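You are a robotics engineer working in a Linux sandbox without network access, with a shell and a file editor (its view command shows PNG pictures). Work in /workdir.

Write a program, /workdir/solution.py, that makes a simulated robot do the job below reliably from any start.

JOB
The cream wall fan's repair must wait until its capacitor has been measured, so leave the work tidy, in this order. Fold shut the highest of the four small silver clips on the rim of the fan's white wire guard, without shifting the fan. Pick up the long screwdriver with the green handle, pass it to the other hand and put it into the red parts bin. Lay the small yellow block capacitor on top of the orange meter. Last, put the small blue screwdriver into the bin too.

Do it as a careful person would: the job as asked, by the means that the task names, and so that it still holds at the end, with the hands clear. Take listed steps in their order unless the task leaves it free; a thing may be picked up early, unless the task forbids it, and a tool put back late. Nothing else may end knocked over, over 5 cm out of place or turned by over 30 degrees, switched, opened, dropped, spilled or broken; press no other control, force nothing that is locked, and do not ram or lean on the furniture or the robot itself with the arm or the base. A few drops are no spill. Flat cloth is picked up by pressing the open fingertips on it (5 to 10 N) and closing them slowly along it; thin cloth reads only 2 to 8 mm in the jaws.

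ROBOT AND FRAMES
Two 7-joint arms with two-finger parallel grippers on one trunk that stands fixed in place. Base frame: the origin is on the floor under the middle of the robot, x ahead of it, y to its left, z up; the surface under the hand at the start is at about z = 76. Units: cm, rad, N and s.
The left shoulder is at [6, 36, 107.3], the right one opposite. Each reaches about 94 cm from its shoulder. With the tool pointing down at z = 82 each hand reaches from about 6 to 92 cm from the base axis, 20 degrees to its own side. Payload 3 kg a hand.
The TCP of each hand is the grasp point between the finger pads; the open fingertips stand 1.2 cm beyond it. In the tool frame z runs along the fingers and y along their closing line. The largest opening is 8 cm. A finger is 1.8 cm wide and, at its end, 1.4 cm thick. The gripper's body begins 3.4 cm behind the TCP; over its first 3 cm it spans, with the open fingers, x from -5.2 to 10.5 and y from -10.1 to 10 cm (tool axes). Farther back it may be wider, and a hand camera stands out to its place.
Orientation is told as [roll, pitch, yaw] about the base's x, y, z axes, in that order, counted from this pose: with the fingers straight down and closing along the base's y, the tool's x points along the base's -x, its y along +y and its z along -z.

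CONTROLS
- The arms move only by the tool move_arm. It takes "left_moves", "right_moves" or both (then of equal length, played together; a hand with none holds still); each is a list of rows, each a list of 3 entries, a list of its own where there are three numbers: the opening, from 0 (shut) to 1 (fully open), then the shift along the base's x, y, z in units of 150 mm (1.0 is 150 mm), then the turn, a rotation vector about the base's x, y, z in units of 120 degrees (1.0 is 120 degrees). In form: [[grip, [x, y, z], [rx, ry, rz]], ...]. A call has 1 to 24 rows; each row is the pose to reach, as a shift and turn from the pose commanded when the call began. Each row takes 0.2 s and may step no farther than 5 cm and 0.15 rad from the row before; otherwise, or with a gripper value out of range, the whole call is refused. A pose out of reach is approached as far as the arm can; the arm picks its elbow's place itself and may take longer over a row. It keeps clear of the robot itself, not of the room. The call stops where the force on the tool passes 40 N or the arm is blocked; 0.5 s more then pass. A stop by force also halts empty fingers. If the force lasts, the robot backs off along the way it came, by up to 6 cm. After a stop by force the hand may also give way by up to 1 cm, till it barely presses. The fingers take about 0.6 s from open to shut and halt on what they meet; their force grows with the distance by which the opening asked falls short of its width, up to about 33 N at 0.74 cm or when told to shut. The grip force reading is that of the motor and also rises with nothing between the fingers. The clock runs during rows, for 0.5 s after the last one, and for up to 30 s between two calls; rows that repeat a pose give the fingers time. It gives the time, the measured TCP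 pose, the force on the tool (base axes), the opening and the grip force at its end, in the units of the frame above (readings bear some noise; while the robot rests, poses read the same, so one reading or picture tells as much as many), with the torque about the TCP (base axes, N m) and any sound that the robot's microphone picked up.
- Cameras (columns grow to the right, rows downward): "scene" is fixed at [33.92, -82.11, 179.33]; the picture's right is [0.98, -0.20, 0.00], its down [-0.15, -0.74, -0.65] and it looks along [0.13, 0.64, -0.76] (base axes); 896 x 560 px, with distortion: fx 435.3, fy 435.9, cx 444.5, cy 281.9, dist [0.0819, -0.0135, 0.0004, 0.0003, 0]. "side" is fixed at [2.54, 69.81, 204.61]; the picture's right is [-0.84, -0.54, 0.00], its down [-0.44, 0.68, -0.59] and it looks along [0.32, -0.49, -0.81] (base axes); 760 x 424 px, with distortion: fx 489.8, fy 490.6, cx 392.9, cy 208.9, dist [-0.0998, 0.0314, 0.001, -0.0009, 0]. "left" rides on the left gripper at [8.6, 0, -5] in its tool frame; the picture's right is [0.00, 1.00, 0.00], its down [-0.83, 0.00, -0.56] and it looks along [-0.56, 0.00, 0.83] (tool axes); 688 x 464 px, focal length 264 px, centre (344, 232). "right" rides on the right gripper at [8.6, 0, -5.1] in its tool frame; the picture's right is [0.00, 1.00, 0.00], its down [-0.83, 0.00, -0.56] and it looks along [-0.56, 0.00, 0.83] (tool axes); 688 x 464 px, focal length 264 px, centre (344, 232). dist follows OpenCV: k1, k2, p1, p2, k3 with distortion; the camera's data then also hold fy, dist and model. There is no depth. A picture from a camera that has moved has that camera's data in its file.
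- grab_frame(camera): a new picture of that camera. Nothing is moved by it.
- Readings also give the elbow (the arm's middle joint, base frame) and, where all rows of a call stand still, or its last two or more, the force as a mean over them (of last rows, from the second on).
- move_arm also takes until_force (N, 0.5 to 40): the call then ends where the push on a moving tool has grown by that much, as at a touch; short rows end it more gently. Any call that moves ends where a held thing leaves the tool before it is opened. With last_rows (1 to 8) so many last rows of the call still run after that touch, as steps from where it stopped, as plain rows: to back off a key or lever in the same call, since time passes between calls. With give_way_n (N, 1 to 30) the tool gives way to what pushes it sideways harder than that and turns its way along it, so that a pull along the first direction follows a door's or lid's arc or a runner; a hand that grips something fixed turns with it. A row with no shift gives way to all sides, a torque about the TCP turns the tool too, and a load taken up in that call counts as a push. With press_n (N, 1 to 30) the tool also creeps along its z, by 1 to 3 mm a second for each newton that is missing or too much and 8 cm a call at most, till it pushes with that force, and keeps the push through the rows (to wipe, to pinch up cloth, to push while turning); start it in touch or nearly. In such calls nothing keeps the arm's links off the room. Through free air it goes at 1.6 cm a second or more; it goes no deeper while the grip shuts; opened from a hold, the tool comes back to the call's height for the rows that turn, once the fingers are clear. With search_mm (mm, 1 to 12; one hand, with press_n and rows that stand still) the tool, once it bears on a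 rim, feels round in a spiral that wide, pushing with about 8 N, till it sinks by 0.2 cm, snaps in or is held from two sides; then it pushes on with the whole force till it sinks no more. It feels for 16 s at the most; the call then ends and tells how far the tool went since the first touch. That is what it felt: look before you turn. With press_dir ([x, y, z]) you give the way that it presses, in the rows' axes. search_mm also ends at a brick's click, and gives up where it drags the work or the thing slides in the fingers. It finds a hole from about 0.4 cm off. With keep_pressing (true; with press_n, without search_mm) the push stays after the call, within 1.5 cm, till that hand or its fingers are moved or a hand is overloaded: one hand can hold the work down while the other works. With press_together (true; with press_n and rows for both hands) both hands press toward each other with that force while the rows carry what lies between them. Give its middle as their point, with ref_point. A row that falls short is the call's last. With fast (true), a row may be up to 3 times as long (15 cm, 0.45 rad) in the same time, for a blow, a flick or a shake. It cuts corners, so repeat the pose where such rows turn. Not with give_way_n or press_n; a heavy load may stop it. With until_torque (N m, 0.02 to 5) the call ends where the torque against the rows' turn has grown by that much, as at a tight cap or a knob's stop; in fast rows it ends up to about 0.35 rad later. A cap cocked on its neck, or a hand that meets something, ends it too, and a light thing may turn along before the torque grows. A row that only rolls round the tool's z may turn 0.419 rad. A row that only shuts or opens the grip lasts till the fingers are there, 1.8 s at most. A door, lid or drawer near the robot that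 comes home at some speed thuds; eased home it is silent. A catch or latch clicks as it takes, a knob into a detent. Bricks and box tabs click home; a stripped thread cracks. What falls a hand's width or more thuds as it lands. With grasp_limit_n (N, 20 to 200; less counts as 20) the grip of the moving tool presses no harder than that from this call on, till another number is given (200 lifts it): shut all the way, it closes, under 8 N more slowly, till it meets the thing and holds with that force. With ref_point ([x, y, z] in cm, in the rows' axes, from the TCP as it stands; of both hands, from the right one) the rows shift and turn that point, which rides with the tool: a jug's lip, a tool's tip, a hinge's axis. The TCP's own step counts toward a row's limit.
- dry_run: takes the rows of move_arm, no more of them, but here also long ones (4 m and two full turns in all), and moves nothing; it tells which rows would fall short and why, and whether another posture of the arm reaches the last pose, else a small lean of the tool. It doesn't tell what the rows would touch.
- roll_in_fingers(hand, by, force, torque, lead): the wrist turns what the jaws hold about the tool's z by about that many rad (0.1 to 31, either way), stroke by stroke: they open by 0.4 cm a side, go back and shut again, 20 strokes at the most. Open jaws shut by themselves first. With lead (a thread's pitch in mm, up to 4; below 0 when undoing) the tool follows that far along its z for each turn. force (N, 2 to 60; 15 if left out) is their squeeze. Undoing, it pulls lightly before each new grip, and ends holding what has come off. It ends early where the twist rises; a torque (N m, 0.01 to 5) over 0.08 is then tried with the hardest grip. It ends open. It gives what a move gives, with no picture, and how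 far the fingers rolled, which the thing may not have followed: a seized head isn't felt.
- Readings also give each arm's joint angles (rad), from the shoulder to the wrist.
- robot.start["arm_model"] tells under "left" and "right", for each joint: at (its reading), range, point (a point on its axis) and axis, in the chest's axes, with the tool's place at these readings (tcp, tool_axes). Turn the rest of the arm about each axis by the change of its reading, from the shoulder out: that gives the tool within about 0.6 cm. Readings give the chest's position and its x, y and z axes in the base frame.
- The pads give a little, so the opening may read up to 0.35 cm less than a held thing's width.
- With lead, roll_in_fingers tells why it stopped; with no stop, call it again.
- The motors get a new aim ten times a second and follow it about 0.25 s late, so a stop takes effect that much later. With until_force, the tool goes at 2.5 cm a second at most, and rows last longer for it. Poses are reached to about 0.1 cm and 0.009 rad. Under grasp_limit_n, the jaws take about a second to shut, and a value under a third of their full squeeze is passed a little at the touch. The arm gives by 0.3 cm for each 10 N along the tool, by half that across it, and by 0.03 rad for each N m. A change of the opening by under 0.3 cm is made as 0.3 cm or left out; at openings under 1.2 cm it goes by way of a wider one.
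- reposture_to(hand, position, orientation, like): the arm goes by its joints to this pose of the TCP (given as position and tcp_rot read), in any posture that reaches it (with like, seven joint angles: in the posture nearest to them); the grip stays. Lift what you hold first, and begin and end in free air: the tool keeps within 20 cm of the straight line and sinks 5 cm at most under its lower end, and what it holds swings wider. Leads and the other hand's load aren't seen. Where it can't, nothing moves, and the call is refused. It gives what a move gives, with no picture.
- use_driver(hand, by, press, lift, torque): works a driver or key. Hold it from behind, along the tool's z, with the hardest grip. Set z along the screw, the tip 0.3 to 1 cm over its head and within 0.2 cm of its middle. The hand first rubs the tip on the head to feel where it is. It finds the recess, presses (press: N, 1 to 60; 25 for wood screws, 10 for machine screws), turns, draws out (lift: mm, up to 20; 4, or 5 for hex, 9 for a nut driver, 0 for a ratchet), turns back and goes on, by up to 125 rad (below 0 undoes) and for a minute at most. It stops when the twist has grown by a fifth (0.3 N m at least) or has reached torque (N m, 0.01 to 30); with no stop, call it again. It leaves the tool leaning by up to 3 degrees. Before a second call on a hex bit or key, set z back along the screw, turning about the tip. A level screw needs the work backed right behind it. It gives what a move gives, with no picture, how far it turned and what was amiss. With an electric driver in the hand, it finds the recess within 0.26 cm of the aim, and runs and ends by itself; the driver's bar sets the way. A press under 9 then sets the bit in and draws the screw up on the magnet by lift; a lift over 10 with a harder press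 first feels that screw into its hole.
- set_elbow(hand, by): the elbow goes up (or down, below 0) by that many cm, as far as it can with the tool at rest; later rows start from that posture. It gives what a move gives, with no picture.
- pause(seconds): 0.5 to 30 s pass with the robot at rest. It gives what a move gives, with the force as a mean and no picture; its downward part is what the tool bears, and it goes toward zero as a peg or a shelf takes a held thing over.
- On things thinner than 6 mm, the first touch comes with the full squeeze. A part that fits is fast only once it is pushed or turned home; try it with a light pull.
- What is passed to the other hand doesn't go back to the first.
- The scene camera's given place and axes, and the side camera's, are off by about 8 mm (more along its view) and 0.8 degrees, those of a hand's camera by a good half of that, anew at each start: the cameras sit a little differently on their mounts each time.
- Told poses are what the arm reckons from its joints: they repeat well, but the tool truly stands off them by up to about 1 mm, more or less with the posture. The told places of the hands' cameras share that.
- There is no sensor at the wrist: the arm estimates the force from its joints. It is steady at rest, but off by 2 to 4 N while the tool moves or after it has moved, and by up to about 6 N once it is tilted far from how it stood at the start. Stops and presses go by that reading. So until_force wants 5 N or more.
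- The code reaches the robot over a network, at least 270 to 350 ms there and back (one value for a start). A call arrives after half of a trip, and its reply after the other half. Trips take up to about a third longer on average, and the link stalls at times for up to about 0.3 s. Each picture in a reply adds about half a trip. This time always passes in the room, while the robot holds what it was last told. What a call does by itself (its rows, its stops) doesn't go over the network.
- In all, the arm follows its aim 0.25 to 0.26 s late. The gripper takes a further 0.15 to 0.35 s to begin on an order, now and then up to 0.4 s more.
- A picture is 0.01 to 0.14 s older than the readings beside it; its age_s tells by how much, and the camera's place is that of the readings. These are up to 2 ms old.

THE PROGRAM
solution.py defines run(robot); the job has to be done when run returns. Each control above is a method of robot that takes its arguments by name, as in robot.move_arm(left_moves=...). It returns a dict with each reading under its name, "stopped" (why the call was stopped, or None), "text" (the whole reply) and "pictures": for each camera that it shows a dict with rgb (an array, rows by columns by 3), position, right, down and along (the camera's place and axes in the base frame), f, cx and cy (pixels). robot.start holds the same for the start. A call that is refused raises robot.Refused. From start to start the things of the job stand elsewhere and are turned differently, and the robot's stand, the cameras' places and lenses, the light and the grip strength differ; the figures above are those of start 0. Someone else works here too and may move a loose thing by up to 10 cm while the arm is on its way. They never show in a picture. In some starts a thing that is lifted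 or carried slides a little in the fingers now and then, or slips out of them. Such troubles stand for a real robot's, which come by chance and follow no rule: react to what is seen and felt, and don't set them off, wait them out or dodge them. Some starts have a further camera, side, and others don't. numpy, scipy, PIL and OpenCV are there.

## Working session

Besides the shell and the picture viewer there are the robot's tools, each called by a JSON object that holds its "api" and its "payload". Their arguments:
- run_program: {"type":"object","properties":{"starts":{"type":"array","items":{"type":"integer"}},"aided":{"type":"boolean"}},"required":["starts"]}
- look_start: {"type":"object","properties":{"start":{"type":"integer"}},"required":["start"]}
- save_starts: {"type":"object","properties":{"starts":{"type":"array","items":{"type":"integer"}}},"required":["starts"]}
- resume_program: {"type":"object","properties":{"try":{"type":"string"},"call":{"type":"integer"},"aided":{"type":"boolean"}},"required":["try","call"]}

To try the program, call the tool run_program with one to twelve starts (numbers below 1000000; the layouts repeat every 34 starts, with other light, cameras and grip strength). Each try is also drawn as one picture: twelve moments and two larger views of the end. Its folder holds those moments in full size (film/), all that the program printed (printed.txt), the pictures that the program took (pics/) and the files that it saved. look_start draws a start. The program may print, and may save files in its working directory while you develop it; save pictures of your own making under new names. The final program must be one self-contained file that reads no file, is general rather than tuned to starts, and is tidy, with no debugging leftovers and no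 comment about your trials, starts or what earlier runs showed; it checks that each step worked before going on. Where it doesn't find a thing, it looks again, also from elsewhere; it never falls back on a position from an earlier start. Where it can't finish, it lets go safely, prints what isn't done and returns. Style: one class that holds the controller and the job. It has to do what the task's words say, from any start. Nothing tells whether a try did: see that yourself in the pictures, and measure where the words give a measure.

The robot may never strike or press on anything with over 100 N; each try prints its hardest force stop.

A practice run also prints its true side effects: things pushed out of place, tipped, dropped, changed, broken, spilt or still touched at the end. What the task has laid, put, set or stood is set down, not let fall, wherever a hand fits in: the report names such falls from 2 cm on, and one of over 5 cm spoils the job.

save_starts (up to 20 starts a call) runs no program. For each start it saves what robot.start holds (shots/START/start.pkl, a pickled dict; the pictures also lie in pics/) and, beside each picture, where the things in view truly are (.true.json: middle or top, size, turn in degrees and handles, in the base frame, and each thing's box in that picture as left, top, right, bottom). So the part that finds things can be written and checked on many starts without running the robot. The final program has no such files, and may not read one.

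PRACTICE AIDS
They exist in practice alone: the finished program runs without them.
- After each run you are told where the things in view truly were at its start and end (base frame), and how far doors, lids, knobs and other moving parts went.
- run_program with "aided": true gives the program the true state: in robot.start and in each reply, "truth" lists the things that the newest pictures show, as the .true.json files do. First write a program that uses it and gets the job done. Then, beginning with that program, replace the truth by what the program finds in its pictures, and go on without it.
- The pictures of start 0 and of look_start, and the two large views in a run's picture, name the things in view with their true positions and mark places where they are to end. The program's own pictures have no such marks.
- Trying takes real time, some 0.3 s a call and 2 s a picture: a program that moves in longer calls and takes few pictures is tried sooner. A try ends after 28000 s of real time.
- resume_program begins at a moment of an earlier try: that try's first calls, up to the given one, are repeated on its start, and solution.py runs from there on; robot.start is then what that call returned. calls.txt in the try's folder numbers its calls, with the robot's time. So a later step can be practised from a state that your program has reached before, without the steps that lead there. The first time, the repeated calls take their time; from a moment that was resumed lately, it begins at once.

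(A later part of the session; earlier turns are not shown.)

{"api": "run_program", "payload": {"starts": [0,2,4,6,7,15,19,29], "aided": true}}

```text
start 0: the program ran to its end; ended at 312 s after 154 calls; force stops 0; side effects: none; picture: runs/010_start0/film.png
truly, at the start (base frame, cm): upper loop-side guard clip middle [78.3, 22.6, 106.0], turned to 80.0 degrees (shut 0.0, open 80.0); green screwdriver middle [83.2, -30.3, 77.4], turned 11.0 degrees; odds bin middle [35.5, -23.6, 82.2], turned -90.0 degrees; old capacitor middle [45.2, 2.3, 76.9], turned 146.0 degrees; capacitor meter middle [30.5, 23.3, 78.3], turned -54.0 degrees; small blue screwdriver middle [47.1, -53.8, 76.8], turned 56.0 degrees
truly, at the end (base frame, cm): green screwdriver middle [35.7, -23.7, 77.6], turned -179.0 degrees; odds bin middle [35.5, -23.6, 82.2], turned -90.0 degrees; old capacitor middle [30.7, 23.6, 80.5], turned 126.0 degrees; capacitor meter middle [30.5, 23.4, 78.3], turned -54.0 degrees; small blue screwdriver middle [33.1, -25.7, 77.8], turned 85.0 degrees
truly, parts that move: upper loop-side guard clip turns from 0 (shut) to 80 (open) degrees: 80 at the start, 0.1 to 80 on the way, 0.3 at the end; pliers handle turns from 0 (shut) to 32 (open) degrees: 0.2 at the start, 0.2 to 0.2 on the way, 0.2 at the end; meter test key slides from 0 (shut) to 2 (open) mm: -0 at the start, -0 to -0 on the way, -0 at the end; fan head turns from 0 (shut) to 35 (open) degrees: 0.1 at the start, 0.1 to 0.2 on the way, 0.2 at the end; fan rotor turns from 0 (shut) to 360 (open) degrees: -0 at the start, -0.1 to -0 on the way, -0.1 at the end; fan tilt joint turns from 0 (shut) to 25 (open) degrees: -0 at the start, -0 to -0 on the way, -0 at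 the end; meter needle turns from 0 (shut) to 90 (open) degrees: 0 at the start, 0 to 0 on the way, 0 at the end; upper neck-side guard clip turns from 0 (shut) to 80 (open) degrees: 80 at the start, 80 to 80 on the way, 80 at the end
firm.look_at]
  262 travel/r r [30.0, -78.0, 124.0] F[1.0, 3.0, 0.0] w8.0 g0 q[-1.0, -0.2, -0.0, 1.9, -0.0, 1.5, -1.0] 
  265 pick/m r [30.0, -78.0, 124.0] F[1.0, 2.0, -0.0] w8.0 g0 q[-1.0, -0.2, -0.0, 1.9, -0.0, 1.5, -1.0] 
  268 travel/r r [53.4, -53.9, 104.3] F[1.0, 3.0, 1.0] w8.0 g0 q[-0.3, 0.1, 0.0, 2.0, -0.1, 1.4, -0.3] 
  [pic 40 right <lambda>.bring.pick.find.look_at]
  273 travel/r r [45.4, -56.2, 91.6] F[2.0, 2.0, 2.0] w8.0 g0 q[-0.4, -0.0, -0.0, 2.5, -0.4, 0.7, -1.1] 
  [pic 41 right <lambda>.bring.pick.still_there]
  275 pick/m r [45.5, -56.2, 80.6] F[2.0, 1.0, 1.0] w4.6 g0 q[-0.4, 0.3, -0.1, 2.5, -0.6, 0.4, -0.9] 
  278 pick/m r [45.4, -56.3, 77.5] F[0.0, 2.0, 1.0] w4.6 g0 q[-0.4, 0.4, -0.1, 2.5, -0.6, 0.4, -0.8] 
  [pic 42 right <lambda>.bring.pick.still_there]
  280 pick/m r [45.4, -56.3, 77.6] F[0.0, 2.0, 1.0] w1.52 g33 q[-0.4, 0.4, -0.1, 2.5, -0.6, 0.4, -0.8] 
  282 pick/m r [45.4, -56.3, 80.6] F[2.0, 2.0, 2.0] w1.52 g33 q[-0.4, 0.3, -0.1, 2.5, -0.6, 0.4, -0.9] 
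  283 pick/m r [45.4, -56.2, 91.6] F[3.0, 1.0, 0.0] w1.52 g33 q[-0.4, -0.0, -0.0, 2.5, -0.4, 0.7, -1.1] 
  286 travel/r r [33.2, -28.0, 97.8] F[2.0, 3.0, 0.0] w1.52 g32 q[0.5, -0.4, -0.0, 2.8, -0.4, 1.3, -0.8] 
  [pic 43 right <lambda>.bring.put.check_load]
  load blue believed [ 33.2 -25.5  96.2] yaw 88 el -18 true [33.2, -25.5, 96.2] 88.0 19
  [pic 44 right <lambda>.bring.put.still_there]
  288 put/m r [33.2, -28.0, 97.8] F[2.0, 3.0, -0.0] w1.52 g33 q[0.5, -0.4, -0.0, 2.8, -0.4, 1.3, -0.8] 
  297 put/m r [33.2, -28.1, 79.9] F[1.0, 2.0, 2.0] w1.52 g32 q[0.5, 0.1, -0.0, 2.8, -0.7, 0.7, -0.5] stopped in row 23 (right hand): the force on the tool change
  [pic 45 right <lambda>.bring.put.still_there]
  298 put/m r [33.2, -28.0, 80.0] F[0.0, 2.0, 0.0] w1.52 g33 q[0.5, 0.1, -0.0, 2.8, -0.7, 0.8, -0.5] 
  300 release/m r [33.2, -28.0, 80.0] F[1.0, 2.0, 0.0] w3.16 g0 q[0.5, 0.1, -0.0, 2.8, -0.7, 0.8, -0.5] 
  302 release/m r [33.2, -28.0, 84.4] F[3.0, 2.0, -0.0] w3.16 g0 q[0.5, -0.0, -0.0, 2.8, -0.6, 0.9, -0.6] 
  304 release/m r [33.1, -28.1, 97.9] F[1.0, 3.0, -1.0] w3.16 g0 q[0.5, -0.4, 0.0, 2.8, -0.4, 1.3, -0.8] 
  306 confirm/m r [33.2, -28.1, 97.9] F[2.0, 3.0, -1.0] w7.96 g0 q[0.5, -0.4, 0.0, 2.8, -0.4, 1.3, -0.8] 
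  308 travel/r r [41.0, -20.4, 103.0] F[0.0, 2.0, -0.0] w7.96 g0 q[0.4, -0.2, 0.0, 2.4, -0.0, 1.3, -0.1] 
  [pic 46 right <lambda>.bring.confirm.look_at]
  312 travel/r r [29.9, -78.1, 124.0] F[2.0, 1.0, -1.0] w7.96 g0 q[-1.0, -0.2, -0.0, 1.9, -0.0, 1.5, -1.0] 
All done.

start 2: the program ran to its end; ended at 151 s after 87 calls; force stops 0; side effects: none; picture: runs/010_start2/film.png
truly, at the start (base frame, cm): upper loop-side guard clip middle [83.3, 37.6, 106.0], turned to 80.0 degrees (shut 0.0, open 80.0); green screwdriver middle [88.2, -15.3, 77.4], turned 11.0 degrees; odds bin middle [38.6, -18.1, 82.2], turned -74.0 degrees; old capacitor middle [47.5, -2.6, 76.9], turned -177.0 degrees; capacitor meter middle [33.2, 33.6, 78.3], turned 14.0 degrees; small blue screwdriver middle [46.8, -38.2, 76.8], turned 105.0 degrees
truly, at the end (base frame, cm): upper loop-side guard clip middle [84.3, 37.9, 106.3], turned to 0.1 degrees (shut 0.0, open 80.0); green screwdriver middle [54.0, 50.9, 77.2], turned 12.0 degrees; odds bin middle [38.6, -18.1, 82.2], turned -74.0 degrees; old capacitor middle [47.5, -2.6, 76.9], turned -177.0 degrees; capacitor meter middle [33.2, 33.6, 78.3], turned 14.0 degrees; small blue screwdriver middle [46.8, -38.2, 76.8], turned 105.0 degrees
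truly, parts that move: upper loop-side guard clip turns from 0 (shut) to 80 (open) degrees: 80 at the start, 0.1 to 80 on the way, 0.1 at the end; pliers handle turns from 0 (shut) to 32 (open) degrees: 0.2 at the start, 0.2 to 0.2 on the way, 0.2 at the end; meter test key slides from 0 (shut) to 2 (open) mm: -0 at the start, -0 to -0 on the way, -0 at the end; meter needle turns from 0 (shut) to 90 (open) degrees: 0 at the start, 0 to 0 on the way, 0 at the end; fan head turns from 0 (shut) to 35 (open) degrees: 0.1 at the start, 0.1 to 0.2 on the way, 0.2 at the end; fan rotor turns from 0 (shut) to 360 (open) degrees: -0 at the start, -0.1 to -0 on the way, -0.1 at the end; fan tilt joint turns from 0 (shut) to 25 (open) degrees: -0 at the start, -0 to -0 on the way, -0 at the end; upper neck-side guard clip turns from 0 (shut) to 80 (open) degrees: 80 at the start, 80 to 80 on the way, 80 at the end
 the green left the right hand.
  115 back_off/m l [30.0, 78.0, 124.0] F[0.0, -1.0, -0.0] w1.51 g0 q[-1.1, -0.2, 0.0, 1.9, 0.0, 1.5, -1.1] 
  116 back_off/m r [52.5, 26.4, 92.8] F[3.0, -2.0, 0.0] w1.51 g0 q[1.0, 0.7, -0.1, 1.7, -0.4, 0.2, -1.9] 
  118 pick/m r [52.5, 26.4, 92.8] F[3.0, -2.0, 0.0] w7.96 g0 q[1.0, 0.7, -0.1, 1.7, -0.4, 0.2, -1.9] 
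  121 travel/r r [38.8, 5.5, 104.3] F[2.0, 0.0, -2.0] w7.96 g0 q[1.0, 0.1, -0.0, 2.1, -0.3, 1.2, -0.9] 
  [pic 23 right stow_green.pick.find.look_at]
Trying to pass the green screwdriver over and put it in the bin: the right hand can't get at the green.
  124 back_off/m l [30.0, 78.0, 124.0] F[-0.0, 1.0, -0.0] w2.99 g0 q[-1.1, -0.2, 0.0, 1.9, 0.0, 1.5, -1.1] 
  125 back_off/m r [38.8, 5.5, 104.3] F[2.0, 0.0, -1.0] w7.96 g0 q[1.0, 0.1, -0.0, 2.1, -0.3, 1.2, -1.0] 
  126 pick/m r [38.8, 5.5, 104.3] F[2.0, 0.0, -1.0] w7.96 g0 q[1.0, 0.1, -0.0, 2.1, -0.3, 1.2, -1.0] 
  126 travel/r r [38.8, 5.5, 104.3] F[2.0, 0.0, -1.0] w7.96 g0 q[1.0, 0.1, -0.0, 2.1, -0.3, 1.2, -1.0] 
  129 swing/r r [43.6, 25.7, 103.5] F[1.0, -2.0, 1.0] w7.96 g0 q[1.1, 0.5, 0.0, 1.6, -0.5, 1.0, -1.5] 
  129 swing/r r [43.6, 25.7, 103.5] F[1.0, -2.0, 1.0] w7.96 g0 q[1.1, 0.5, 0.0, 1.6, -0.5, 1.0, -1.5] 
  131 swing/r r [43.2, 34.9, 102.2] F[2.0, -2.0, -0.0] w7.96 g0 q[1.1, 0.7, 0.0, 1.3, -0.6, 0.9, -1.8] 
  131 swing/r r [43.2, 34.9, 102.2] F[2.0, -2.0, -0.0] w7.96 g0 q[1.1, 0.7, 0.0, 1.3, -0.6, 0.9, -1.8] 
  134 travel/r r [38.8, 5.5, 104.3] F[0.0, -0.0, -0.0] w7.96 g0 q[1.0, 0.1, -0.0, 2.1, -0.3, 1.2, -0.9] 
  [pic 24 right stow_green.pick.find.look_at]
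Trying to pass the green screwdriver over and put it in the bin: the right hand can't get at the green.
  136 back_off/m l [30.0, 78.0, 124.0] F[-1.0, 1.0, -0.0] w4.5 g0 q[-1.1, -0.2, 0.0, 1.9, 0.0, 1.5, -1.1] 
  138 back_off/m r [38.9, 5.5, 104.3] F[0.0, 0.0, -0.0] w7.96 g0 q[1.0, 0.1, -0.0, 2.1, -0.3, 1.2, -0.9] 
  139 pick/m r [38.9, 5.5, 104.3] F[0.0, 0.0, -0.0] w7.96 g0 q[1.0, 0.1, -0.0, 2.1, -0.3, 1.2, -0.9] 
  143 travel/r r [46.1, 37.3, 100.4] F[2.0, -3.0, -1.0] w7.96 g0 q[0.9, 0.7, 0.2, 1.4, -0.4, 0.3, -2.9] 
  [pic 25 right stow_green.pick.find.look_at]
Trying to pass the green screwdriver over and put it in the bin: the right hand can't get at the green.
  150 travel/r r [30.0, -78.0, 124.0] F[2.0, 1.0, 0.0] w7.96 g0 q[-1.1, -0.2, 0.0, 1.9, 0.0, 1.5, -1.1] 
Not done: pass the green screwdriver over and put it in the bin; lay the capacitor on the meter; put the blue screwdriver in the bin.

start 4: the program ran to its end; ended at 147 s after 82 calls; force stops 0; side effects: none; picture: runs/010_start4/film.png
truly, at the start (base frame, cm): upper loop-side guard clip middle [78.3, 32.6, 106.0], turned to 80.0 degrees (shut 0.0, open 80.0); green screwdriver middle [83.2, -20.3, 77.4], turned 11.0 degrees; odds bin middle [29.6, -20.5, 82.2], turned -5.0 degrees; old capacitor middle [42.5, 0.8, 76.9], turned -170.0 degrees; capacitor meter middle [28.6, 10.2, 78.3], turned -9.0 degrees; small blue screwdriver middle [46.6, -20.4, 76.8], turned 15.0 degrees
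truly, at the end (base frame, cm): green screwdriver middle [51.5, 45.9, 77.2], turned -11.0 degrees; odds bin middle [29.6, -20.5, 82.2], turned -5.0 degrees; old capacitor middle [42.5, 0.8, 76.9], turned -170.0 degrees; capacitor meter middle [28.6, 10.2, 78.3], turned -9.0 degrees; small blue screwdriver middle [46.6, -20.4, 76.8], turned 15.0 degrees
truly, parts that move: upper loop-side guard clip turns from 0 (shut) to 80 (open) degrees: 80 at the start, 0.1 to 80 on the way, 0.1 at the end; meter test key slides from 0 (shut) to 2 (open) mm: -0 at the start, -0 to -0 on the way, -0 at the end; pliers handle turns from 0 (shut) to 32 (open) degrees: 0.2 at the start, 0.2 to 0.2 on the way, 0.2 at the end; meter needle turns from 0 (shut) to 90 (open) degrees: 0 at the start, 0 to 0 on the way, 0 at the end; fan head turns from 0 (shut) to 35 (open) degrees: 0.1 at the start, 0.1 to 0.2 on the way, 0.2 at the end; fan rotor turns from 0 (shut) to 360 (open) degrees: -0 at the start, -0.1 to -0 on the way, -0.1 at the end; fan tilt joint turns from 0 (shut) to 25 (open) degrees: -0 at the start, -0 to -0 on the way, -0 at the end; lower loop-side guard clip turns from 0 (shut) to 80 (open) degrees: 80 at the start, 80 to 80 on the way, 80 at the end
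6, 0.2, 1.9, -0.4, 0.2, -2.8] 
  [pic 22 right stow_green.hand_over.check_load]
  load green believed [ 83.1 -20.3  91.4] yaw 11 el -0 true [83.2, -20.3, 91.4] 11.0 0
  114 travel/m r [77.6, -21.5, 105.0] F[2.0, -1.0, -2.0] w2.35 g30 q[-0.1, 0.4, 0.3, 1.8, -0.2, 0.5, -3.0] 
  118 travel/r r [45.9, 23.4, 104.7] F[2.0, -1.0, -0.0] w0.0 g21 q[0.9, 0.3, 0.0, 1.9, -1.2, 0.4, -0.7] stopped (right hand): the held thing left the tool; the comm heard: thud
Trying to pass the green screwdriver over and put it in the bin: the green left the right hand.
  120 back_off/m l [30.0, 78.0, 124.0] F[1.0, 0.0, 0.0] w1.51 g0 q[-1.1, -0.2, 0.0, 1.9, 0.0, 1.5, -1.1] 
  121 back_off/m r [46.2, 23.2, 104.6] F[3.0, -2.0, -0.0] w1.51 g0 q[0.9, 0.3, 0.0, 1.9, -1.1, 0.4, -0.7] 
  123 pick/m r [46.2, 23.2, 104.6] F[3.0, -2.0, -0.0] w7.95 g0 q[0.9, 0.3, 0.0, 1.9, -1.1, 0.4, -0.7] 
  126 travel/r r [38.8, 5.5, 104.3] F[2.0, -2.0, -0.0] w7.95 g0 q[0.9, 0.1, 0.1, 2.1, -0.3, 1.2, -0.9] 
  [pic 23 right stow_green.pick.find.look_at]
Trying to pass the green screwdriver over and put it in the bin: the right hand can't get at the green.
  129 back_off/m l [30.0, 78.0, 124.0] F[0.0, 0.0, 0.0] w2.99 g0 q[-1.1, -0.2, 0.0, 1.9, 0.0, 1.5, -1.1] 
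  130 back_off/m r [38.8, 5.5, 104.3] F[2.0, -2.0, -1.0] w7.95 g0 q[0.9, 0.1, 0.1, 2.1, -0.3, 1.2, -0.9] 
  131 pick/m r [38.8, 5.5, 104.3] F[2.0, -2.0, -1.0] w7.95 g0 q[0.9, 0.1, 0.1, 2.1, -0.3, 1.2, -0.9] 
  134 travel/r r [45.7, 36.1, 102.7] F[1.0, -1.0, 0.0] w7.95 g0 q[1.1, 0.7, 0.0, 1.3, -0.2, 0.7, -2.0] 
  [pic 24 right stow_green.pick.find.look_at]
Trying to pass the green screwdriver over and put it in the bin: the right hand can't get at the green.
  137 back_off/m l [30.0, 78.0, 124.0] F[0.0, 0.0, 0.0] w4.49 g0 q[-1.1, -0.2, 0.0, 1.9, 0.0, 1.5, -1.1] 
  138 back_off/m r [45.7, 36.1, 102.7] F[1.0, -2.0, -0.0] w7.95 g0 q[1.1, 0.7, 0.0, 1.3, -0.2, 0.7, -2.0] 
  139 pick/m r [45.7, 36.1, 102.7] F[1.0, -1.0, -0.0] w7.95 g0 q[1.1, 0.7, 0.0, 1.3, -0.2, 0.7, -2.0] 
  141 travel/r r [45.7, 36.1, 102.7] F[1.0, -1.0, -0.0] w7.95 g0 q[1.1, 0.7, 0.0, 1.3, -0.2, 0.7, -2.0] 
  [pic 25 right stow_green.pick.find.look_at]
Trying to pass the green screwdriver over and put it in the bin: the right hand can't get at the green.
  146 travel/r r [30.0, -78.0, 124.0] F[1.0, -1.0, -1.0] w7.95 g0 q[-1.0, -0.2, -0.0, 1.9, -0.0, 1.5, -1.0] 
Not done: pass the green screwdriver over and put it in the bin; lay the capacitor on the meter; put the blue screwdriver in the bin.

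start 6: the program ran to its end; ended at 277 s after 143 calls; force stops 0; side effects: none; picture: runs/010_start6/film.png
truly, at the start (base frame, cm): upper loop-side guard clip middle [88.3, 32.7, 106.0], turned to 80.0 degrees (shut 0.0, open 80.0); green screwdriver middle [93.2, -20.2, 77.4], turned 11.0 degrees; odds bin middle [42.6, -7.5, 82.2], turned 177.0 degrees; old capacitor middle [58.7, -12.6, 76.9], turned -57.0 degrees; capacitor meter middle [46.6, 21.9, 78.3], turned 146.0 degrees; small blue screwdriver middle [36.6, -38.9, 76.8], turned 29.0 degrees; meter test key middle [50.6, 27.9, 79.8], slid to -0.0 (shut 0.0, open 0.2)
truly, at the end (base frame, cm): upper loop-side guard clip middle [89.3, 32.9, 106.3], turned to 0.1 degrees (shut 0.0, open 80.0); green screwdriver middle [42.5, -7.4, 77.6], turned -93.0 degrees; odds bin middle [42.6, -7.5, 82.2], turned 177.0 degrees; old capacitor middle [46.5, 21.6, 80.5], turned 146.0 degrees; capacitor meter middle [46.6, 21.9, 78.3], turned 146.0 degrees; small blue screwdriver middle [40.5, -5.0, 78.3], turned -10.0 degrees
truly, parts that move: upper loop-side guard clip turns from 0 (shut) to 80 (open) degrees: 80 at the start, 0.1 to 80 on the way, 0.1 at the end; meter test key slides from 0 (shut) to 2 (open) mm: -0 at the start, -0 to -0 on the way, -0 at the end; fan head turns from 0 (shut) to 35 (open) degrees: 0.1 at the start, 0.1 to 0.2 on the way, 0.2 at the end; meter needle turns from 0 (shut) to 90 (open) degrees: 0 at the start, 0 to 0 on the way, 0 at the end; fan rotor turns from 0 (shut) to 360 (open) degrees: -0 at the start, -0.1 to -0 on the way, -0.1 at the end; fan tilt joint turns from 0 (shut) to 25 (open) degrees: -0 at the start, -0 to -0 on the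 way, -0 at the end; upper neck-side guard clip turns from 0 (shut) to 80 (open) degrees: 80 at the start, 80 to 80 on the way, 80 at the end; lower loop-side guard clip turns from 0 (shut) to 80 (open) degrees: 80 at the start, 80 to 80 on the way, 80 at the end
ring.confirm.look_at]
  230 travel/r r [30.0, -78.0, 124.0] F[0.0, 0.0, -0.0] w7.99 g0 q[-1.1, -0.2, 0.0, 1.9, 0.0, 1.5, -1.1] 
  233 pick/m r [30.0, -78.0, 124.0] F[0.0, 0.0, -0.0] w7.99 g0 q[-1.1, -0.2, 0.0, 1.9, 0.0, 1.5, -1.1] 
  236 travel/r r [42.9, -38.9, 104.4] F[1.0, -1.0, -1.0] w7.99 g0 q[-0.1, -0.3, 0.0, 2.4, -0.0, 1.4, -0.1] 
  [pic 37 right <lambda>.bring.pick.find.look_at]
  240 travel/r r [34.1, -40.3, 91.6] F[0.0, -0.0, -0.0] w7.99 g0 q[-0.0, -0.3, 0.0, 2.8, -0.3, 1.0, -0.4] 
  [pic 38 right <lambda>.bring.pick.still_there]
  242 pick/m r [34.1, -40.3, 80.7] F[1.0, -0.0, -2.0] w4.61 g0 q[-0.1, 0.1, -0.0, 2.8, -0.4, 0.7, -0.2] 
  244 pick/m r [34.1, -40.3, 77.7] F[1.0, -2.0, -1.0] w4.61 g0 q[-0.1, 0.2, -0.0, 2.8, -0.4, 0.6, -0.2] 
  [pic 39 right <lambda>.bring.pick.still_there]
  246 pick/m r [34.1, -40.3, 77.7] F[-0.0, -0.0, -2.0] w1.54 g30 q[-0.1, 0.2, -0.0, 2.8, -0.5, 0.6, -0.2] 
  248 pick/m r [34.0, -40.3, 80.6] F[0.0, -0.0, -2.0] w1.54 g30 q[-0.1, 0.1, -0.0, 2.8, -0.4, 0.7, -0.2] 
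  249 pick/m r [34.0, -40.3, 91.7] F[1.0, -1.0, -2.0] w1.54 g30 q[-0.0, -0.3, 0.0, 2.8, -0.3, 1.0, -0.4] 
  252 travel/r r [38.3, -4.9, 97.8] F[-1.0, -1.0, -1.0] w1.54 g30 q[0.4, 0.0, 0.1, 2.3, 0.5, 1.3, 0.4] 
  [pic 40 right <lambda>.bring.put.check_load]
  load blue believed [41.  -5.1 96.6] yaw -6 el -8 true [41.0, -5.1, 96.4] -6.0 13
  [pic 41 right <lambda>.bring.put.still_there]
  254 put/m r [38.3, -5.1, 97.8] F[0.0, 0.0, -2.0] w1.54 g30 q[0.4, 0.0, 0.1, 2.3, 0.5, 1.3, 0.4] 
  262 put/m r [38.3, -5.0, 80.3] F[-2.0, -2.0, -1.0] w1.54 g30 q[0.5, 0.4, 0.2, 2.3, 0.5, 0.9, 0.3] stopped in row 23 (right hand): the force on the tool change
  [pic 42 right <lambda>.bring.put.still_there]
  263 put/m r [38.2, -4.9, 80.4] F[-1.0, -0.0, -1.0] w1.54 g30 q[0.5, 0.4, 0.2, 2.3, 0.5, 0.9, 0.3] 
  265 release/m r [38.2, -4.9, 80.4] F[-1.0, -0.0, -1.0] w3.14 g0 q[0.5, 0.4, 0.2, 2.3, 0.5, 0.9, 0.3] 
  267 release/m r [38.3, -5.0, 84.9] F[-0.0, -2.0, -1.0] w3.14 g0 q[0.4, 0.3, 0.2, 2.3, 0.5, 1.0, 0.3] 
  269 release/m r [38.2, -5.0, 98.5] F[-0.0, -1.0, -4.0] w3.14 g0 q[0.4, 0.0, 0.2, 2.3, 0.5, 1.3, 0.5] 
  270 confirm/m r [38.2, -5.0, 98.4] F[-1.0, -1.0, -4.0] w7.97 g0 q[0.4, 0.0, 0.2, 2.3, 0.5, 1.3, 0.4] 
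  272 travel/r r [49.0, -7.5, 103.0] F[-0.0, 0.0, -2.0] w7.97 g0 q[0.4, 0.1, 0.1, 2.0, 0.2, 1.3, 0.5] 
  [pic 43 right <lambda>.bring.confirm.look_at]
  277 travel/r r [30.0, -78.0, 124.0] F[1.0, -0.0, -1.0] w7.97 g0 q[-1.1, -0.2, -0.0, 1.9, 0.0, 1.5, -1.0] 
All done.

start 7: the program ran to its end; ended at 352 s after 185 calls; force stops 0; side effects: none; picture: runs/010_start7/film.png
truly, at the start (base frame, cm): upper loop-side guard clip middle [73.3, 32.7, 106.0], turned to 80.0 degrees (shut 0.0, open 80.0); green screwdriver middle [78.2, -20.2, 77.4], turned 11.0 degrees; odds bin middle [31.8, -18.2, 82.2], turned 101.0 degrees; old capacitor middle [23.9, 4.7, 76.9], turned 72.0 degrees; capacitor meter middle [41.6, 31.0, 78.3], turned 64.0 degrees; small blue screwdriver middle [37.9, -44.6, 76.8], turned 143.0 degrees
truly, at the end (base frame, cm): upper loop-side guard clip middle [74.3, 32.9, 106.3], turned to 0.1 degrees (shut 0.0, open 80.0); green screwdriver middle [32.8, -18.6, 77.6], turned -164.0 degrees; odds bin middle [31.8, -18.2, 82.2], turned 100.0 degrees; old capacitor middle [41.2, 31.2, 80.5], turned 64.0 degrees; capacitor meter middle [41.6, 31.0, 78.3], turned 64.0 degrees; small blue screwdriver middle [35.1, -19.9, 78.3], turned 98.0 degrees
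truly, parts that move: upper loop-side guard clip turns from 0 (shut) to 80 (open) degrees: 80 at the start, 0.1 to 80 on the way, 0.1 at the end; pliers handle turns from 0 (shut) to 32 (open) degrees: 0.2 at the start, 0.2 to 0.2 on the way, 0.2 at the end; meter test key slides from 0 (shut) to 2 (open) mm: -0 at the start, -0 to -0 on the way, -0 at the end; fan head turns from 0 (shut) to 35 (open) degrees: 0.1 at the start, 0.1 to 0.2 on the way, 0.2 at the end; fan rotor turns from 0 (shut) to 360 (open) degrees: -0 at the start, -0.1 to -0 on the way, -0.1 at the end; fan tilt joint turns from 0 (shut) to 25 (open) degrees: -0 at the start, -0 to -0 on the way, -0 at the end; meter needle turns from 0 (shut) to 90 (open) degrees: 0 at the start, 0 to 0 on the way, 0 at the end; upper neck-side guard clip turns from 0 (shut) to 80 (open) degrees: 80 at the start, 80 to 80 on the way, 80 at the end
56 g25 q[0.7, -0.5, -0.0, 2.8, -0.7, 1.1, -0.7] 
  309 put/m r [34.8, -22.2, 81.3] F[0.0, -1.0, 2.0] w1.56 g25 q[0.6, 0.1, -0.0, 2.8, -1.0, 0.7, -0.2] stopped in row 22 (right hand): the force on the tool change
  311 put/m r [34.8, -22.2, 97.8] F[1.0, 2.0, 1.0] w1.56 g25 q[0.7, -0.5, 0.0, 2.8, -0.6, 1.1, -0.7] 
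  [pic 54 right <lambda>.bring.put.still_there]
Trying to put the blue screwdriver in the bin: the blue could not be set down at the bin.
  313 back_off/m l [30.0, 78.0, 124.0] F[-1.0, 0.0, -1.0] w7.96 g0 q[-1.1, -0.2, 0.0, 1.9, 0.0, 1.5, -1.1] 
  314 travel/r r [34.9, -22.2, 97.8] F[1.0, 2.0, 2.0] w1.56 g25 q[0.7, -0.5, -0.0, 2.8, -0.7, 1.1, -0.7] 
  [pic 55 right <lambda>.bring.put.check_load]
  load blue believed [ 34.5 -19.8  95.8] yaw 101 el -28 true [34.4, -19.6, 96.1] 102.0 24
  [pic 56 right <lambda>.bring.put.still_there]
  316 put/m r [34.8, -22.2, 97.8] F[0.0, 1.0, 1.0] w1.56 g25 q[0.7, -0.5, -0.0, 2.8, -0.7, 1.1, -0.7] 
  324 put/m r [34.8, -22.2, 81.2] F[0.0, 1.0, 1.0] w1.56 g25 q[0.6, 0.1, -0.0, 2.8, -1.1, 0.7, -0.2] stopped in row 23 (right hand): the force on the tool change
  326 put/m r [34.8, -22.2, 97.8] F[1.0, 1.0, 2.0] w1.56 g25 q[0.7, -0.5, 0.0, 2.8, -0.6, 1.1, -0.7] 
  [pic 57 right <lambda>.bring.put.still_there]
  328 travel/r r [34.8, -22.2, 97.8] F[-1.0, 3.0, 4.0] w1.56 g25 q[0.7, -0.5, -0.0, 2.8, -0.7, 1.1, -0.7] 
  [pic 58 right <lambda>.bring.put.check_load]
  load blue believed [ 34.5 -19.8  95.8] yaw 101 el -28 true [34.4, -19.6, 96.2] 102.0 21
  [pic 59 right <lambda>.bring.put.still_there]
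  330 put/m r [34.8, -22.2, 97.8] F[-1.0, 3.0, 4.0] w1.56 g25 q[0.7, -0.5, -0.0, 2.8, -0.7, 1.1, -0.7] 
  338 put/m r [34.9, -22.1, 80.0] F[-0.0, 3.0, 11.0] w1.6 g25 q[0.6, 0.1, -0.0, 2.8, -1.1, 0.6, -0.2] 
  [pic 60 right <lambda>.bring.put.still_there]
  340 release/m r [34.9, -22.1, 80.0] F[0.0, 2.0, 4.0] w3.16 g0 q[0.6, 0.1, -0.0, 2.8, -1.1, 0.6, -0.2] 
  342 release/m r [34.8, -22.2, 84.3] F[2.0, 2.0, 2.0] w3.16 g0 q[0.6, -0.0, -0.0, 2.8, -1.0, 0.7, -0.3] 
  344 release/m r [34.8, -22.2, 97.8] F[3.0, 4.0, 0.0] w3.16 g0 q[0.7, -0.5, 0.0, 2.8, -0.6, 1.1, -0.7] 
  346 confirm/m r [34.8, -22.2, 97.7] F[3.0, 4.0, 0.0] w8.0 g0 q[0.7, -0.5, 0.0, 2.8, -0.6, 1.1, -0.7] 
  348 travel/r r [37.3, -15.1, 103.1] F[-0.0, -0.0, 1.0] w8.0 g0 q[0.6, -0.3, -0.0, 2.4, 0.0, 1.3, 0.1] 
  [pic 61 right <lambda>.bring.confirm.look_at]
  352 travel/r r [30.0, -78.0, 124.0] F[2.0, 0.0, 1.0] w8.0 g0 q[-1.1, -0.2, 0.0, 1.9, 0.0, 1.5, -1.1] 
All done.

start 15: the program ran to its end; ended at 519 s after 284 calls; force stops 0; side effects: blue screwdriver is still touched; picture: runs/010_start15/film.png
truly, at the start (base frame, cm): upper loop-side guard clip middle [78.3, 32.6, 106.0], turned to 80.0 degrees (shut 0.0, open 80.0); green screwdriver middle [83.2, -20.3, 77.4], turned 11.0 degrees; odds bin middle [43.0, -21.0, 82.2], turned -5.0 degrees; old capacitor middle [25.7, 6.2, 76.9], turned -146.0 degrees; capacitor meter middle [30.6, 29.0, 78.3], turned 38.0 degrees; small blue screwdriver middle [29.8, -25.0, 76.8], turned -62.0 degrees
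truly, at the end (base frame, cm): green screwdriver middle [42.9, -21.0, 77.6], turned -109.0 degrees; odds bin middle [44.0, -21.5, 82.2], turned -2.0 degrees; old capacitor middle [30.3, 29.2, 80.5], turned -143.0 degrees; capacitor meter middle [30.6, 29.1, 78.3], turned 38.0 degrees; small blue screwdriver middle [33.4, 78.0, 120.7], turned 0.0 degrees
truly, parts that move: upper loop-side guard clip turns from 0 (shut) to 80 (open) degrees: 80 at the start, 0.1 to 80 on the way, 0.1 at the end; pliers handle turns from 0 (shut) to 32 (open) degrees: 0.2 at the start, 0.2 to 0.2 on the way, 0.2 at the end; meter test key slides from 0 (shut) to 2 (open) mm: -0 at the start, -0 to -0 on the way, -0 at the end; meter needle turns from 0 (shut) to 90 (open) degrees: 0 at the start, 0 to 0 on the way, 0 at the end; fan head turns from 0 (shut) to 35 (open) degrees: 0.1 at the start, 0.1 to 0.2 on the way, 0.2 at the end; fan rotor turns from 0 (shut) to 360 (open) degrees: -0 at the start, -0.1 to -0 on the way, -0.1 at the end; fan tilt joint turns from 0 (shut) to 25 (open) degrees: -0 at the start, -0 to -0 on the way, -0 at the end; upper neck-side guard clip turns from 0 (shut) to 80 (open) degrees: 80 at the start, 80 to 80 on the way, 80 at the end
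5] -9.0 61
  [pic 83 left <lambda>.bring.put.still_there]
  477 put/m l [39.2, -23.4, 97.8] F[1.0, -1.0, 1.0] w1.53 g39 q[0.9, 0.7, 0.1, 1.4, 0.5, 1.4, 0.8] 
  483 put/m l [39.3, -23.5, 84.4] F[1.0, 0.0, 2.0] w1.53 g39 q[0.9, 0.8, 0.1, 1.4, 0.5, 1.2, 0.7] stopped in row 18 (left hand): the force on the tool changed
  485 put/m l [39.3, -23.4, 97.8] F[2.0, -2.0, 0.0] w1.53 g38 q[0.9, 0.7, 0.1, 1.4, 0.5, 1.4, 0.8] 
  [pic 84 left <lambda>.bring.put.still_there]
  487 travel/m l [39.2, -23.4, 100.0] F[0.0, -0.0, -0.0] w1.53 g39 q[0.9, 0.6, 0.1, 1.3, 0.5, 1.4, 0.8] 
  488 travel/r l [39.2, -23.5, 100.0] F[1.0, 0.0, 0.0] w1.53 g39 q[0.9, 0.6, 0.1, 1.3, 0.5, 1.5, 0.8] 
  489 travel/m l [39.2, -23.4, 97.8] F[1.0, 0.0, 2.0] w1.53 g39 q[0.9, 0.7, 0.1, 1.4, 0.5, 1.4, 0.8] 
  [pic 85 left <lambda>.bring.put.check_load]
  load blue believed [ 41.2 -23.7  95.3] yaw -4 el -41 true [40.7, -23.8, 93.5] -9.0 60
  [pic 86 left <lambda>.bring.put.still_there]
  491 put/m l [39.2, -23.4, 97.8] F[1.0, 0.0, 1.0] w1.53 g39 q[0.9, 0.7, 0.1, 1.4, 0.5, 1.4, 0.8] 
  498 put/m l [39.2, -23.5, 84.4] F[4.0, 1.0, 0.0] w1.53 g39 q[0.9, 0.8, 0.1, 1.4, 0.5, 1.2, 0.7] stopped in row 19 (left hand): the force on the tool changed
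  500 put/m l [39.2, -23.4, 97.8] F[3.0, 0.0, 1.0] w1.52 g39 q[0.9, 0.7, 0.1, 1.4, 0.5, 1.4, 0.8] 
  [pic 87 left <lambda>.bring.put.still_there]
  501 travel/m l [39.2, -23.4, 99.9] F[2.0, -1.0, 0.0] w1.52 g39 q[0.9, 0.6, 0.1, 1.3, 0.5, 1.4, 0.8] 
  502 travel/r l [39.4, -23.6, 100.0] F[3.0, -1.0, -0.0] w1.52 g39 q[0.9, 0.6, 0.1, 1.3, 0.5, 1.4, 0.8] 
  504 travel/m l [39.6, -23.6, 97.8] F[1.0, -1.0, 2.0] w1.52 g39 q[0.9, 0.7, 0.1, 1.4, 0.5, 1.4, 0.8] 
  [pic 88 left <lambda>.bring.put.check_load]
  load blue believed [ 41.5 -23.9  95.2] yaw -3 el -41 true [40.8, -24.1, 93.4] -9.0 62
  [pic 89 left <lambda>.bring.put.still_there]
  506 put/m l [39.4, -23.6, 97.8] F[2.0, -0.0, 2.0] w1.52 g39 q[0.9, 0.7, 0.1, 1.4, 0.5, 1.4, 0.8] 
  512 put/m l [39.5, -23.7, 84.7] F[3.0, 0.0, 1.0] w1.52 g39 q[0.9, 0.8, 0.1, 1.4, 0.5, 1.2, 0.7] stopped in row 18 (left hand): the force on the tool changed
  514 put/m l [39.4, -23.6, 97.8] F[3.0, -2.0, 1.0] w1.52 g39 q[0.9, 0.7, 0.1, 1.4, 0.5, 1.4, 0.8] 
  [pic 90 left <lambda>.bring.put.still_there]
Trying to put the blue screwdriver in the bin: the blue could not be set down at the bin.
  519 travel/r l [30.0, 78.0, 124.1] F[-0.0, 0.0, 0.0] w1.5 g39 q[-1.0, -0.2, -0.0, 1.9, 0.0, 1.5, -1.1] 
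Not done: put the blue screwdriver in the bin.

start 19: the program ran to its end; ended at 293 s after 144 calls; force stops 0; side effects: none; picture: runs/010_start19/film.png
truly, at the start (base frame, cm): upper loop-side guard clip middle [78.3, 32.6, 106.0], turned to 80.0 degrees (shut 0.0, open 80.0); green screwdriver middle [83.2, -20.3, 77.4], turned 11.0 degrees; odds bin middle [37.0, -15.0, 82.2], turned 0.0 degrees; old capacitor middle [47.3, -8.7, 76.9], turned -106.0 degrees; capacitor meter middle [40.5, 10.4, 78.3], turned 0.0 degrees; small blue screwdriver middle [35.5, -34.6, 76.8], turned 43.0 degrees; red motor lead middle [75.5, 20.3, 83.2]
truly, at the end (base frame, cm): upper loop-side guard clip middle [79.3, 32.9, 106.3], turned to -0.0 degrees (shut 0.0, open 80.0); green screwdriver middle [37.0, -14.8, 77.6], turned -91.0 degrees; odds bin middle [37.0, -15.0, 82.2], turned 0.0 degrees; old capacitor middle [40.8, 10.9, 80.8], turned 0.0 degrees; capacitor meter middle [40.5, 10.4, 78.3], turned 0.0 degrees; small blue screwdriver middle [34.8, -17.3, 77.7], turned 8.0 degrees
truly, parts that move: upper loop-side guard clip turns from 0 (shut) to 80 (open) degrees: 80 at the start, -0 to 80 on the way, -0 at the end; meter test key slides from 0 (shut) to 2 (open) mm: -0 at the start, -0 to -0 on the way, -0 at the end; pliers handle turns from 0 (shut) to 32 (open) degrees: 0.2 at the start, 0.2 to 0.2 on the way, 0.2 at the end; fan head turns from 0 (shut) to 35 (open) degrees: 0.1 at the start, 0.1 to 0.2 on the way, 0.2 at the end; fan rotor turns from 0 (shut) to 360 (open) degrees: -0 at the start, -0.2 to -0 on the way, -0.2 at the end; fan tilt joint turns from 0 (shut) to 25 (open) degrees: -0 at the start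, -0 to -0 on the way, -0 at the end; meter needle turns from 0 (shut) to 90 (open) degrees: 0 at the start, 0 to 0 on the way, 0 at the end; upper neck-side guard clip turns from 0 (shut) to 80 (open) degrees: 80 at the start, 80 to 80 on the way, 80 at the end
 2.1, -0.2, 1.3, -0.6] 
  [pic 36 left <lambda>.bring.confirm.look_at]
  243 travel/r l [30.0, 78.0, 124.0] F[0.0, -1.0, 1.0] w8.0 g0 q[-1.0, -0.2, -0.0, 1.9, -0.0, 1.5, -1.0] 
  246 pick/m r [30.0, -78.0, 124.0] F[-0.0, -1.0, -0.0] w7.95 g0 q[-1.0, -0.2, -0.0, 1.9, 0.0, 1.5, -1.1] 
  250 travel/r r [41.9, -34.6, 104.3] F[-2.0, 1.0, -0.0] w7.95 g0 q[0.0, -0.3, 0.0, 2.4, 0.0, 1.4, 0.0] 
  [pic 37 right <lambda>.bring.pick.find.look_at]
  253 travel/r r [33.4, -36.6, 91.6] F[-0.0, -0.0, -1.0] w7.95 g0 q[0.1, -0.5, -0.1, 3.0, -0.3, 0.8, -0.6] 
  [pic 38 right <lambda>.bring.pick.still_there]
  255 pick/m r [33.2, -36.5, 80.5] F[0.0, 0.0, 1.0] w4.55 g0 q[0.0, -0.0, -0.1, 3.0, -0.6, 0.4, -0.4] 
  257 pick/m r [33.3, -36.7, 77.6] F[-1.0, -1.0, -1.0] w4.55 g0 q[0.0, 0.1, -0.1, 2.9, -0.8, 0.3, -0.3] 
  [pic 39 right <lambda>.bring.pick.still_there]
  260 pick/m r [33.3, -36.7, 77.6] F[-2.0, 0.0, -2.0] w1.54 g29 q[0.0, 0.1, -0.1, 2.9, -0.8, 0.3, -0.3] 
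  262 pick/m r [33.3, -36.6, 80.6] F[-2.0, 1.0, -3.0] w1.54 g29 q[0.0, -0.0, -0.1, 3.0, -0.6, 0.4, -0.4] 
  263 pick/m r [33.3, -36.6, 91.6] F[0.0, 0.0, -3.0] w1.54 g29 q[0.1, -0.5, -0.1, 3.0, -0.3, 0.8, -0.7] 
  265 travel/m r [33.3, -36.6, 95.0] F[-1.0, 0.0, -2.0] w1.54 g30 q[0.1, -0.6, -0.1, 3.0, -0.3, 1.0, -0.7] 
  267 travel/r r [32.5, -17.3, 97.8] F[-2.0, 1.0, -3.0] w1.54 g29 q[0.5, -0.2, 0.0, 2.5, 0.2, 1.4, 0.4] 
  [pic 40 right <lambda>.bring.put.check_load]
  load blue believed [ 35.1 -17.3  96.2] yaw 2 el -18 true [35.4, -17.3, 96.1] 2.0 19
  [pic 41 right <lambda>.bring.put.still_there]
  270 put/m r [32.6, -17.3, 97.8] F[-1.0, 2.0, -2.0] w1.54 g29 q[0.5, -0.2, 0.0, 2.5, 0.2, 1.4, 0.4] 
  278 put/m r [32.6, -17.3, 79.8] F[-2.0, 1.0, -0.0] w1.54 g28 q[0.5, 0.3, 0.0, 2.6, 0.2, 0.9, 0.3] 
  [pic 42 right <lambda>.bring.put.still_there]
  280 release/m r [32.6, -17.4, 79.8] F[-2.0, 1.0, -0.0] w3.16 g0 q[0.5, 0.3, 0.0, 2.6, 0.2, 0.9, 0.3] 
  282 release/m r [32.6, -17.4, 84.3] F[-3.0, 1.0, -2.0] w3.16 g0 q[0.5, 0.1, 0.0, 2.6, 0.2, 1.0, 0.4] 
  284 release/m r [32.6, -17.3, 97.8] F[-2.0, 1.0, -1.0] w3.16 g0 q[0.5, -0.2, 0.0, 2.5, 0.2, 1.4, 0.4] 
  286 confirm/m r [32.6, -17.3, 97.8] F[-2.0, 1.0, -1.0] w8.0 g0 q[0.5, -0.2, 0.0, 2.5, 0.2, 1.4, 0.4] 
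  288 travel/r r [42.5, -11.8, 103.1] F[-1.0, 1.0, -0.0] w8.0 g0 q[0.5, -0.1, 0.1, 2.2, 0.0, 1.3, 0.0] 
  [pic 43 right <lambda>.bring.confirm.look_at]
  293 travel/r r [30.0, -78.0, 124.0] F[-0.0, -0.0, -1.0] w8.0 g0 q[-1.1, -0.2, 0.0, 1.9, 0.0, 1.5, -1.1] 
All done.

start 29: the program ran to its end; ended at 297 s after 151 calls; force stops 0; side effects: none; picture: runs/010_start29/film.png
truly, at the start (base frame, cm): upper loop-side guard clip middle [93.3, 37.6, 106.0], turned to 80.0 degrees (shut 0.0, open 80.0); green screwdriver middle [98.2, -15.3, 77.4], turned 11.0 degrees; odds bin middle [54.1, -17.5, 82.2], turned -91.0 degrees; old capacitor middle [48.1, 9.6, 76.9], turned 81.0 degrees; capacitor meter middle [47.6, 27.5, 78.3], turned -16.0 degrees; small blue screwdriver middle [46.5, -37.9, 76.8], turned 98.0 degrees
truly, at the end (base frame, cm): green screwdriver middle [53.7, -17.6, 77.6], turned 179.0 degrees; odds bin middle [53.9, -17.5, 82.2], turned -91.0 degrees; old capacitor middle [47.9, 27.9, 80.5], turned 164.0 degrees; capacitor meter middle [47.6, 27.5, 78.3], turned -16.0 degrees; small blue screwdriver middle [51.5, -19.5, 77.8], turned 82.0 degrees
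truly, parts that move: upper loop-side guard clip turns from 0 (shut) to 80 (open) degrees: 80 at the start, 0.1 to 80 on the way, 0.1 at the end; meter test key slides from 0 (shut) to 2 (open) mm: -0 at the start, -0 to -0 on the way, -0 at the end; fan head turns from 0 (shut) to 35 (open) degrees: 0.1 at the start, 0.1 to 0.2 on the way, 0.2 at the end; meter needle turns from 0 (shut) to 90 (open) degrees: 0 at the start, 0 to 0 on the way, 0 at the end; fan rotor turns from 0 (shut) to 360 (open) degrees: -0 at the start, -0.1 to -0 on the way, -0.1 at the end; fan tilt joint turns from 0 (shut) to 25 (open) degrees: -0 at the start, -0 to -0 on the way, -0 at the end; upper neck-side guard clip turns from 0 (shut) to 80 (open) degrees: 80 at the start, 80 to 80 on the way, 80 at the end; lower loop-side guard clip turns from 0 (shut) to 80 (open) degrees: 80 at the start, 80 to 80 on the way, 80 at the end
 1.5, -0.4, 1.1, -1.8] 
  [pic 39 right <lambda>.bring.confirm.look_at]
  245 travel/r r [30.0, -78.0, 124.1] F[1.0, 1.0, -0.0] w8.0 g0 q[-1.0, -0.2, -0.0, 1.9, -0.0, 1.5, -1.1] 
  247 pick/m r [30.0, -78.0, 124.1] F[1.0, 1.0, -0.0] w8.0 g0 q[-1.0, -0.2, -0.0, 1.9, -0.0, 1.5, -1.1] 
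  251 travel/r r [52.9, -37.9, 104.3] F[1.0, -1.0, 1.0] w8.0 g0 q[-0.2, 0.0, 0.1, 2.1, -0.0, 1.4, -0.0] 
  [pic 40 right <lambda>.bring.pick.find.look_at]
  256 travel/r r [46.9, -40.9, 91.6] F[1.0, 1.0, 2.0] w8.0 g0 q[-0.1, -0.1, 0.1, 2.7, -0.5, 0.6, -1.4] 
  [pic 41 right <lambda>.bring.pick.still_there]
  258 pick/m r [46.8, -40.8, 80.6] F[1.0, 0.0, 3.0] w4.59 g0 q[-0.1, 0.2, -0.1, 2.6, -0.9, 0.3, -1.0] 
  260 pick/m r [47.0, -40.9, 77.6] F[2.0, 2.0, 2.0] w4.59 g0 q[-0.0, 0.3, -0.1, 2.6, -1.0, 0.3, -0.9] 
  [pic 42 right <lambda>.bring.pick.still_there]
  262 pick/m r [46.9, -40.9, 77.6] F[1.0, 2.0, 2.0] w1.55 g30 q[-0.0, 0.3, -0.1, 2.6, -1.0, 0.3, -0.9] 
  265 pick/m r [47.0, -40.8, 80.6] F[-0.0, 1.0, -0.0] w1.55 g29 q[-0.1, 0.2, -0.1, 2.6, -0.9, 0.3, -1.0] 
  266 pick/m r [46.8, -40.8, 91.5] F[2.0, 2.0, 0.0] w1.55 g29 q[-0.1, -0.1, 0.0, 2.7, -0.5, 0.6, -1.4] 
  268 travel/m r [46.9, -40.8, 95.0] F[1.0, 1.0, -0.0] w1.55 g29 q[-0.1, -0.2, 0.0, 2.7, -0.4, 0.7, -1.4] 
  271 travel/r r [51.5, -22.0, 97.8] F[-0.0, 2.0, 2.0] w1.55 g29 q[0.4, 0.1, 0.1, 2.1, -0.5, 1.3, -0.8] 
  [pic 43 right <lambda>.bring.put.check_load]
  load blue believed [ 51.6 -19.4  96.2] yaw 87 el -18 true [51.6, -19.3, 96.1] 87.0 19
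  [pic 44 right <lambda>.bring.put.still_there]
  274 put/m r [51.5, -21.8, 97.8] F[-0.0, 1.0, 1.0] w1.55 g29 q[0.4, 0.1, 0.1, 2.1, -0.5, 1.3, -0.8] 
  282 put/m r [51.6, -21.9, 79.9] F[-1.0, 1.0, 4.0] w1.55 g29 q[0.5, 0.5, -0.0, 2.2, -0.5, 1.0, -0.7] 
  [pic 45 right <lambda>.bring.put.still_there]
  284 release/m r [51.6, -21.9, 79.8] F[-1.0, 2.0, 2.0] w3.15 g0 q[0.5, 0.5, -0.0, 2.2, -0.5, 1.0, -0.7] 
  286 release/m r [51.5, -21.9, 84.3] F[-0.0, 0.0, 2.0] w3.15 g0 q[0.5, 0.4, -0.0, 2.2, -0.5, 1.0, -0.7] 
  287 release/m r [51.5, -21.9, 97.8] F[-0.0, 1.0, 0.0] w3.15 g0 q[0.5, 0.1, 0.0, 2.1, -0.4, 1.3, -0.8] 
  289 confirm/m r [51.5, -21.9, 97.8] F[-1.0, 1.0, 1.0] w7.96 g0 q[0.5, 0.1, 0.0, 2.1, -0.4, 1.3, -0.8] 
  291 travel/r r [53.8, -11.1, 103.0] F[-1.0, 2.0, 2.0] w7.96 g0 q[0.5, 0.1, 0.1, 2.0, -0.3, 1.2, -0.9] 
  [pic 46 right <lambda>.bring.confirm.look_at]
  296 travel/r r [30.1, -78.0, 123.9] F[0.0, 1.0, 1.0] w7.96 g0 q[-1.0, -0.2, -0.0, 1.9, 0.0, 1.5, -1.0] 
All done.
```

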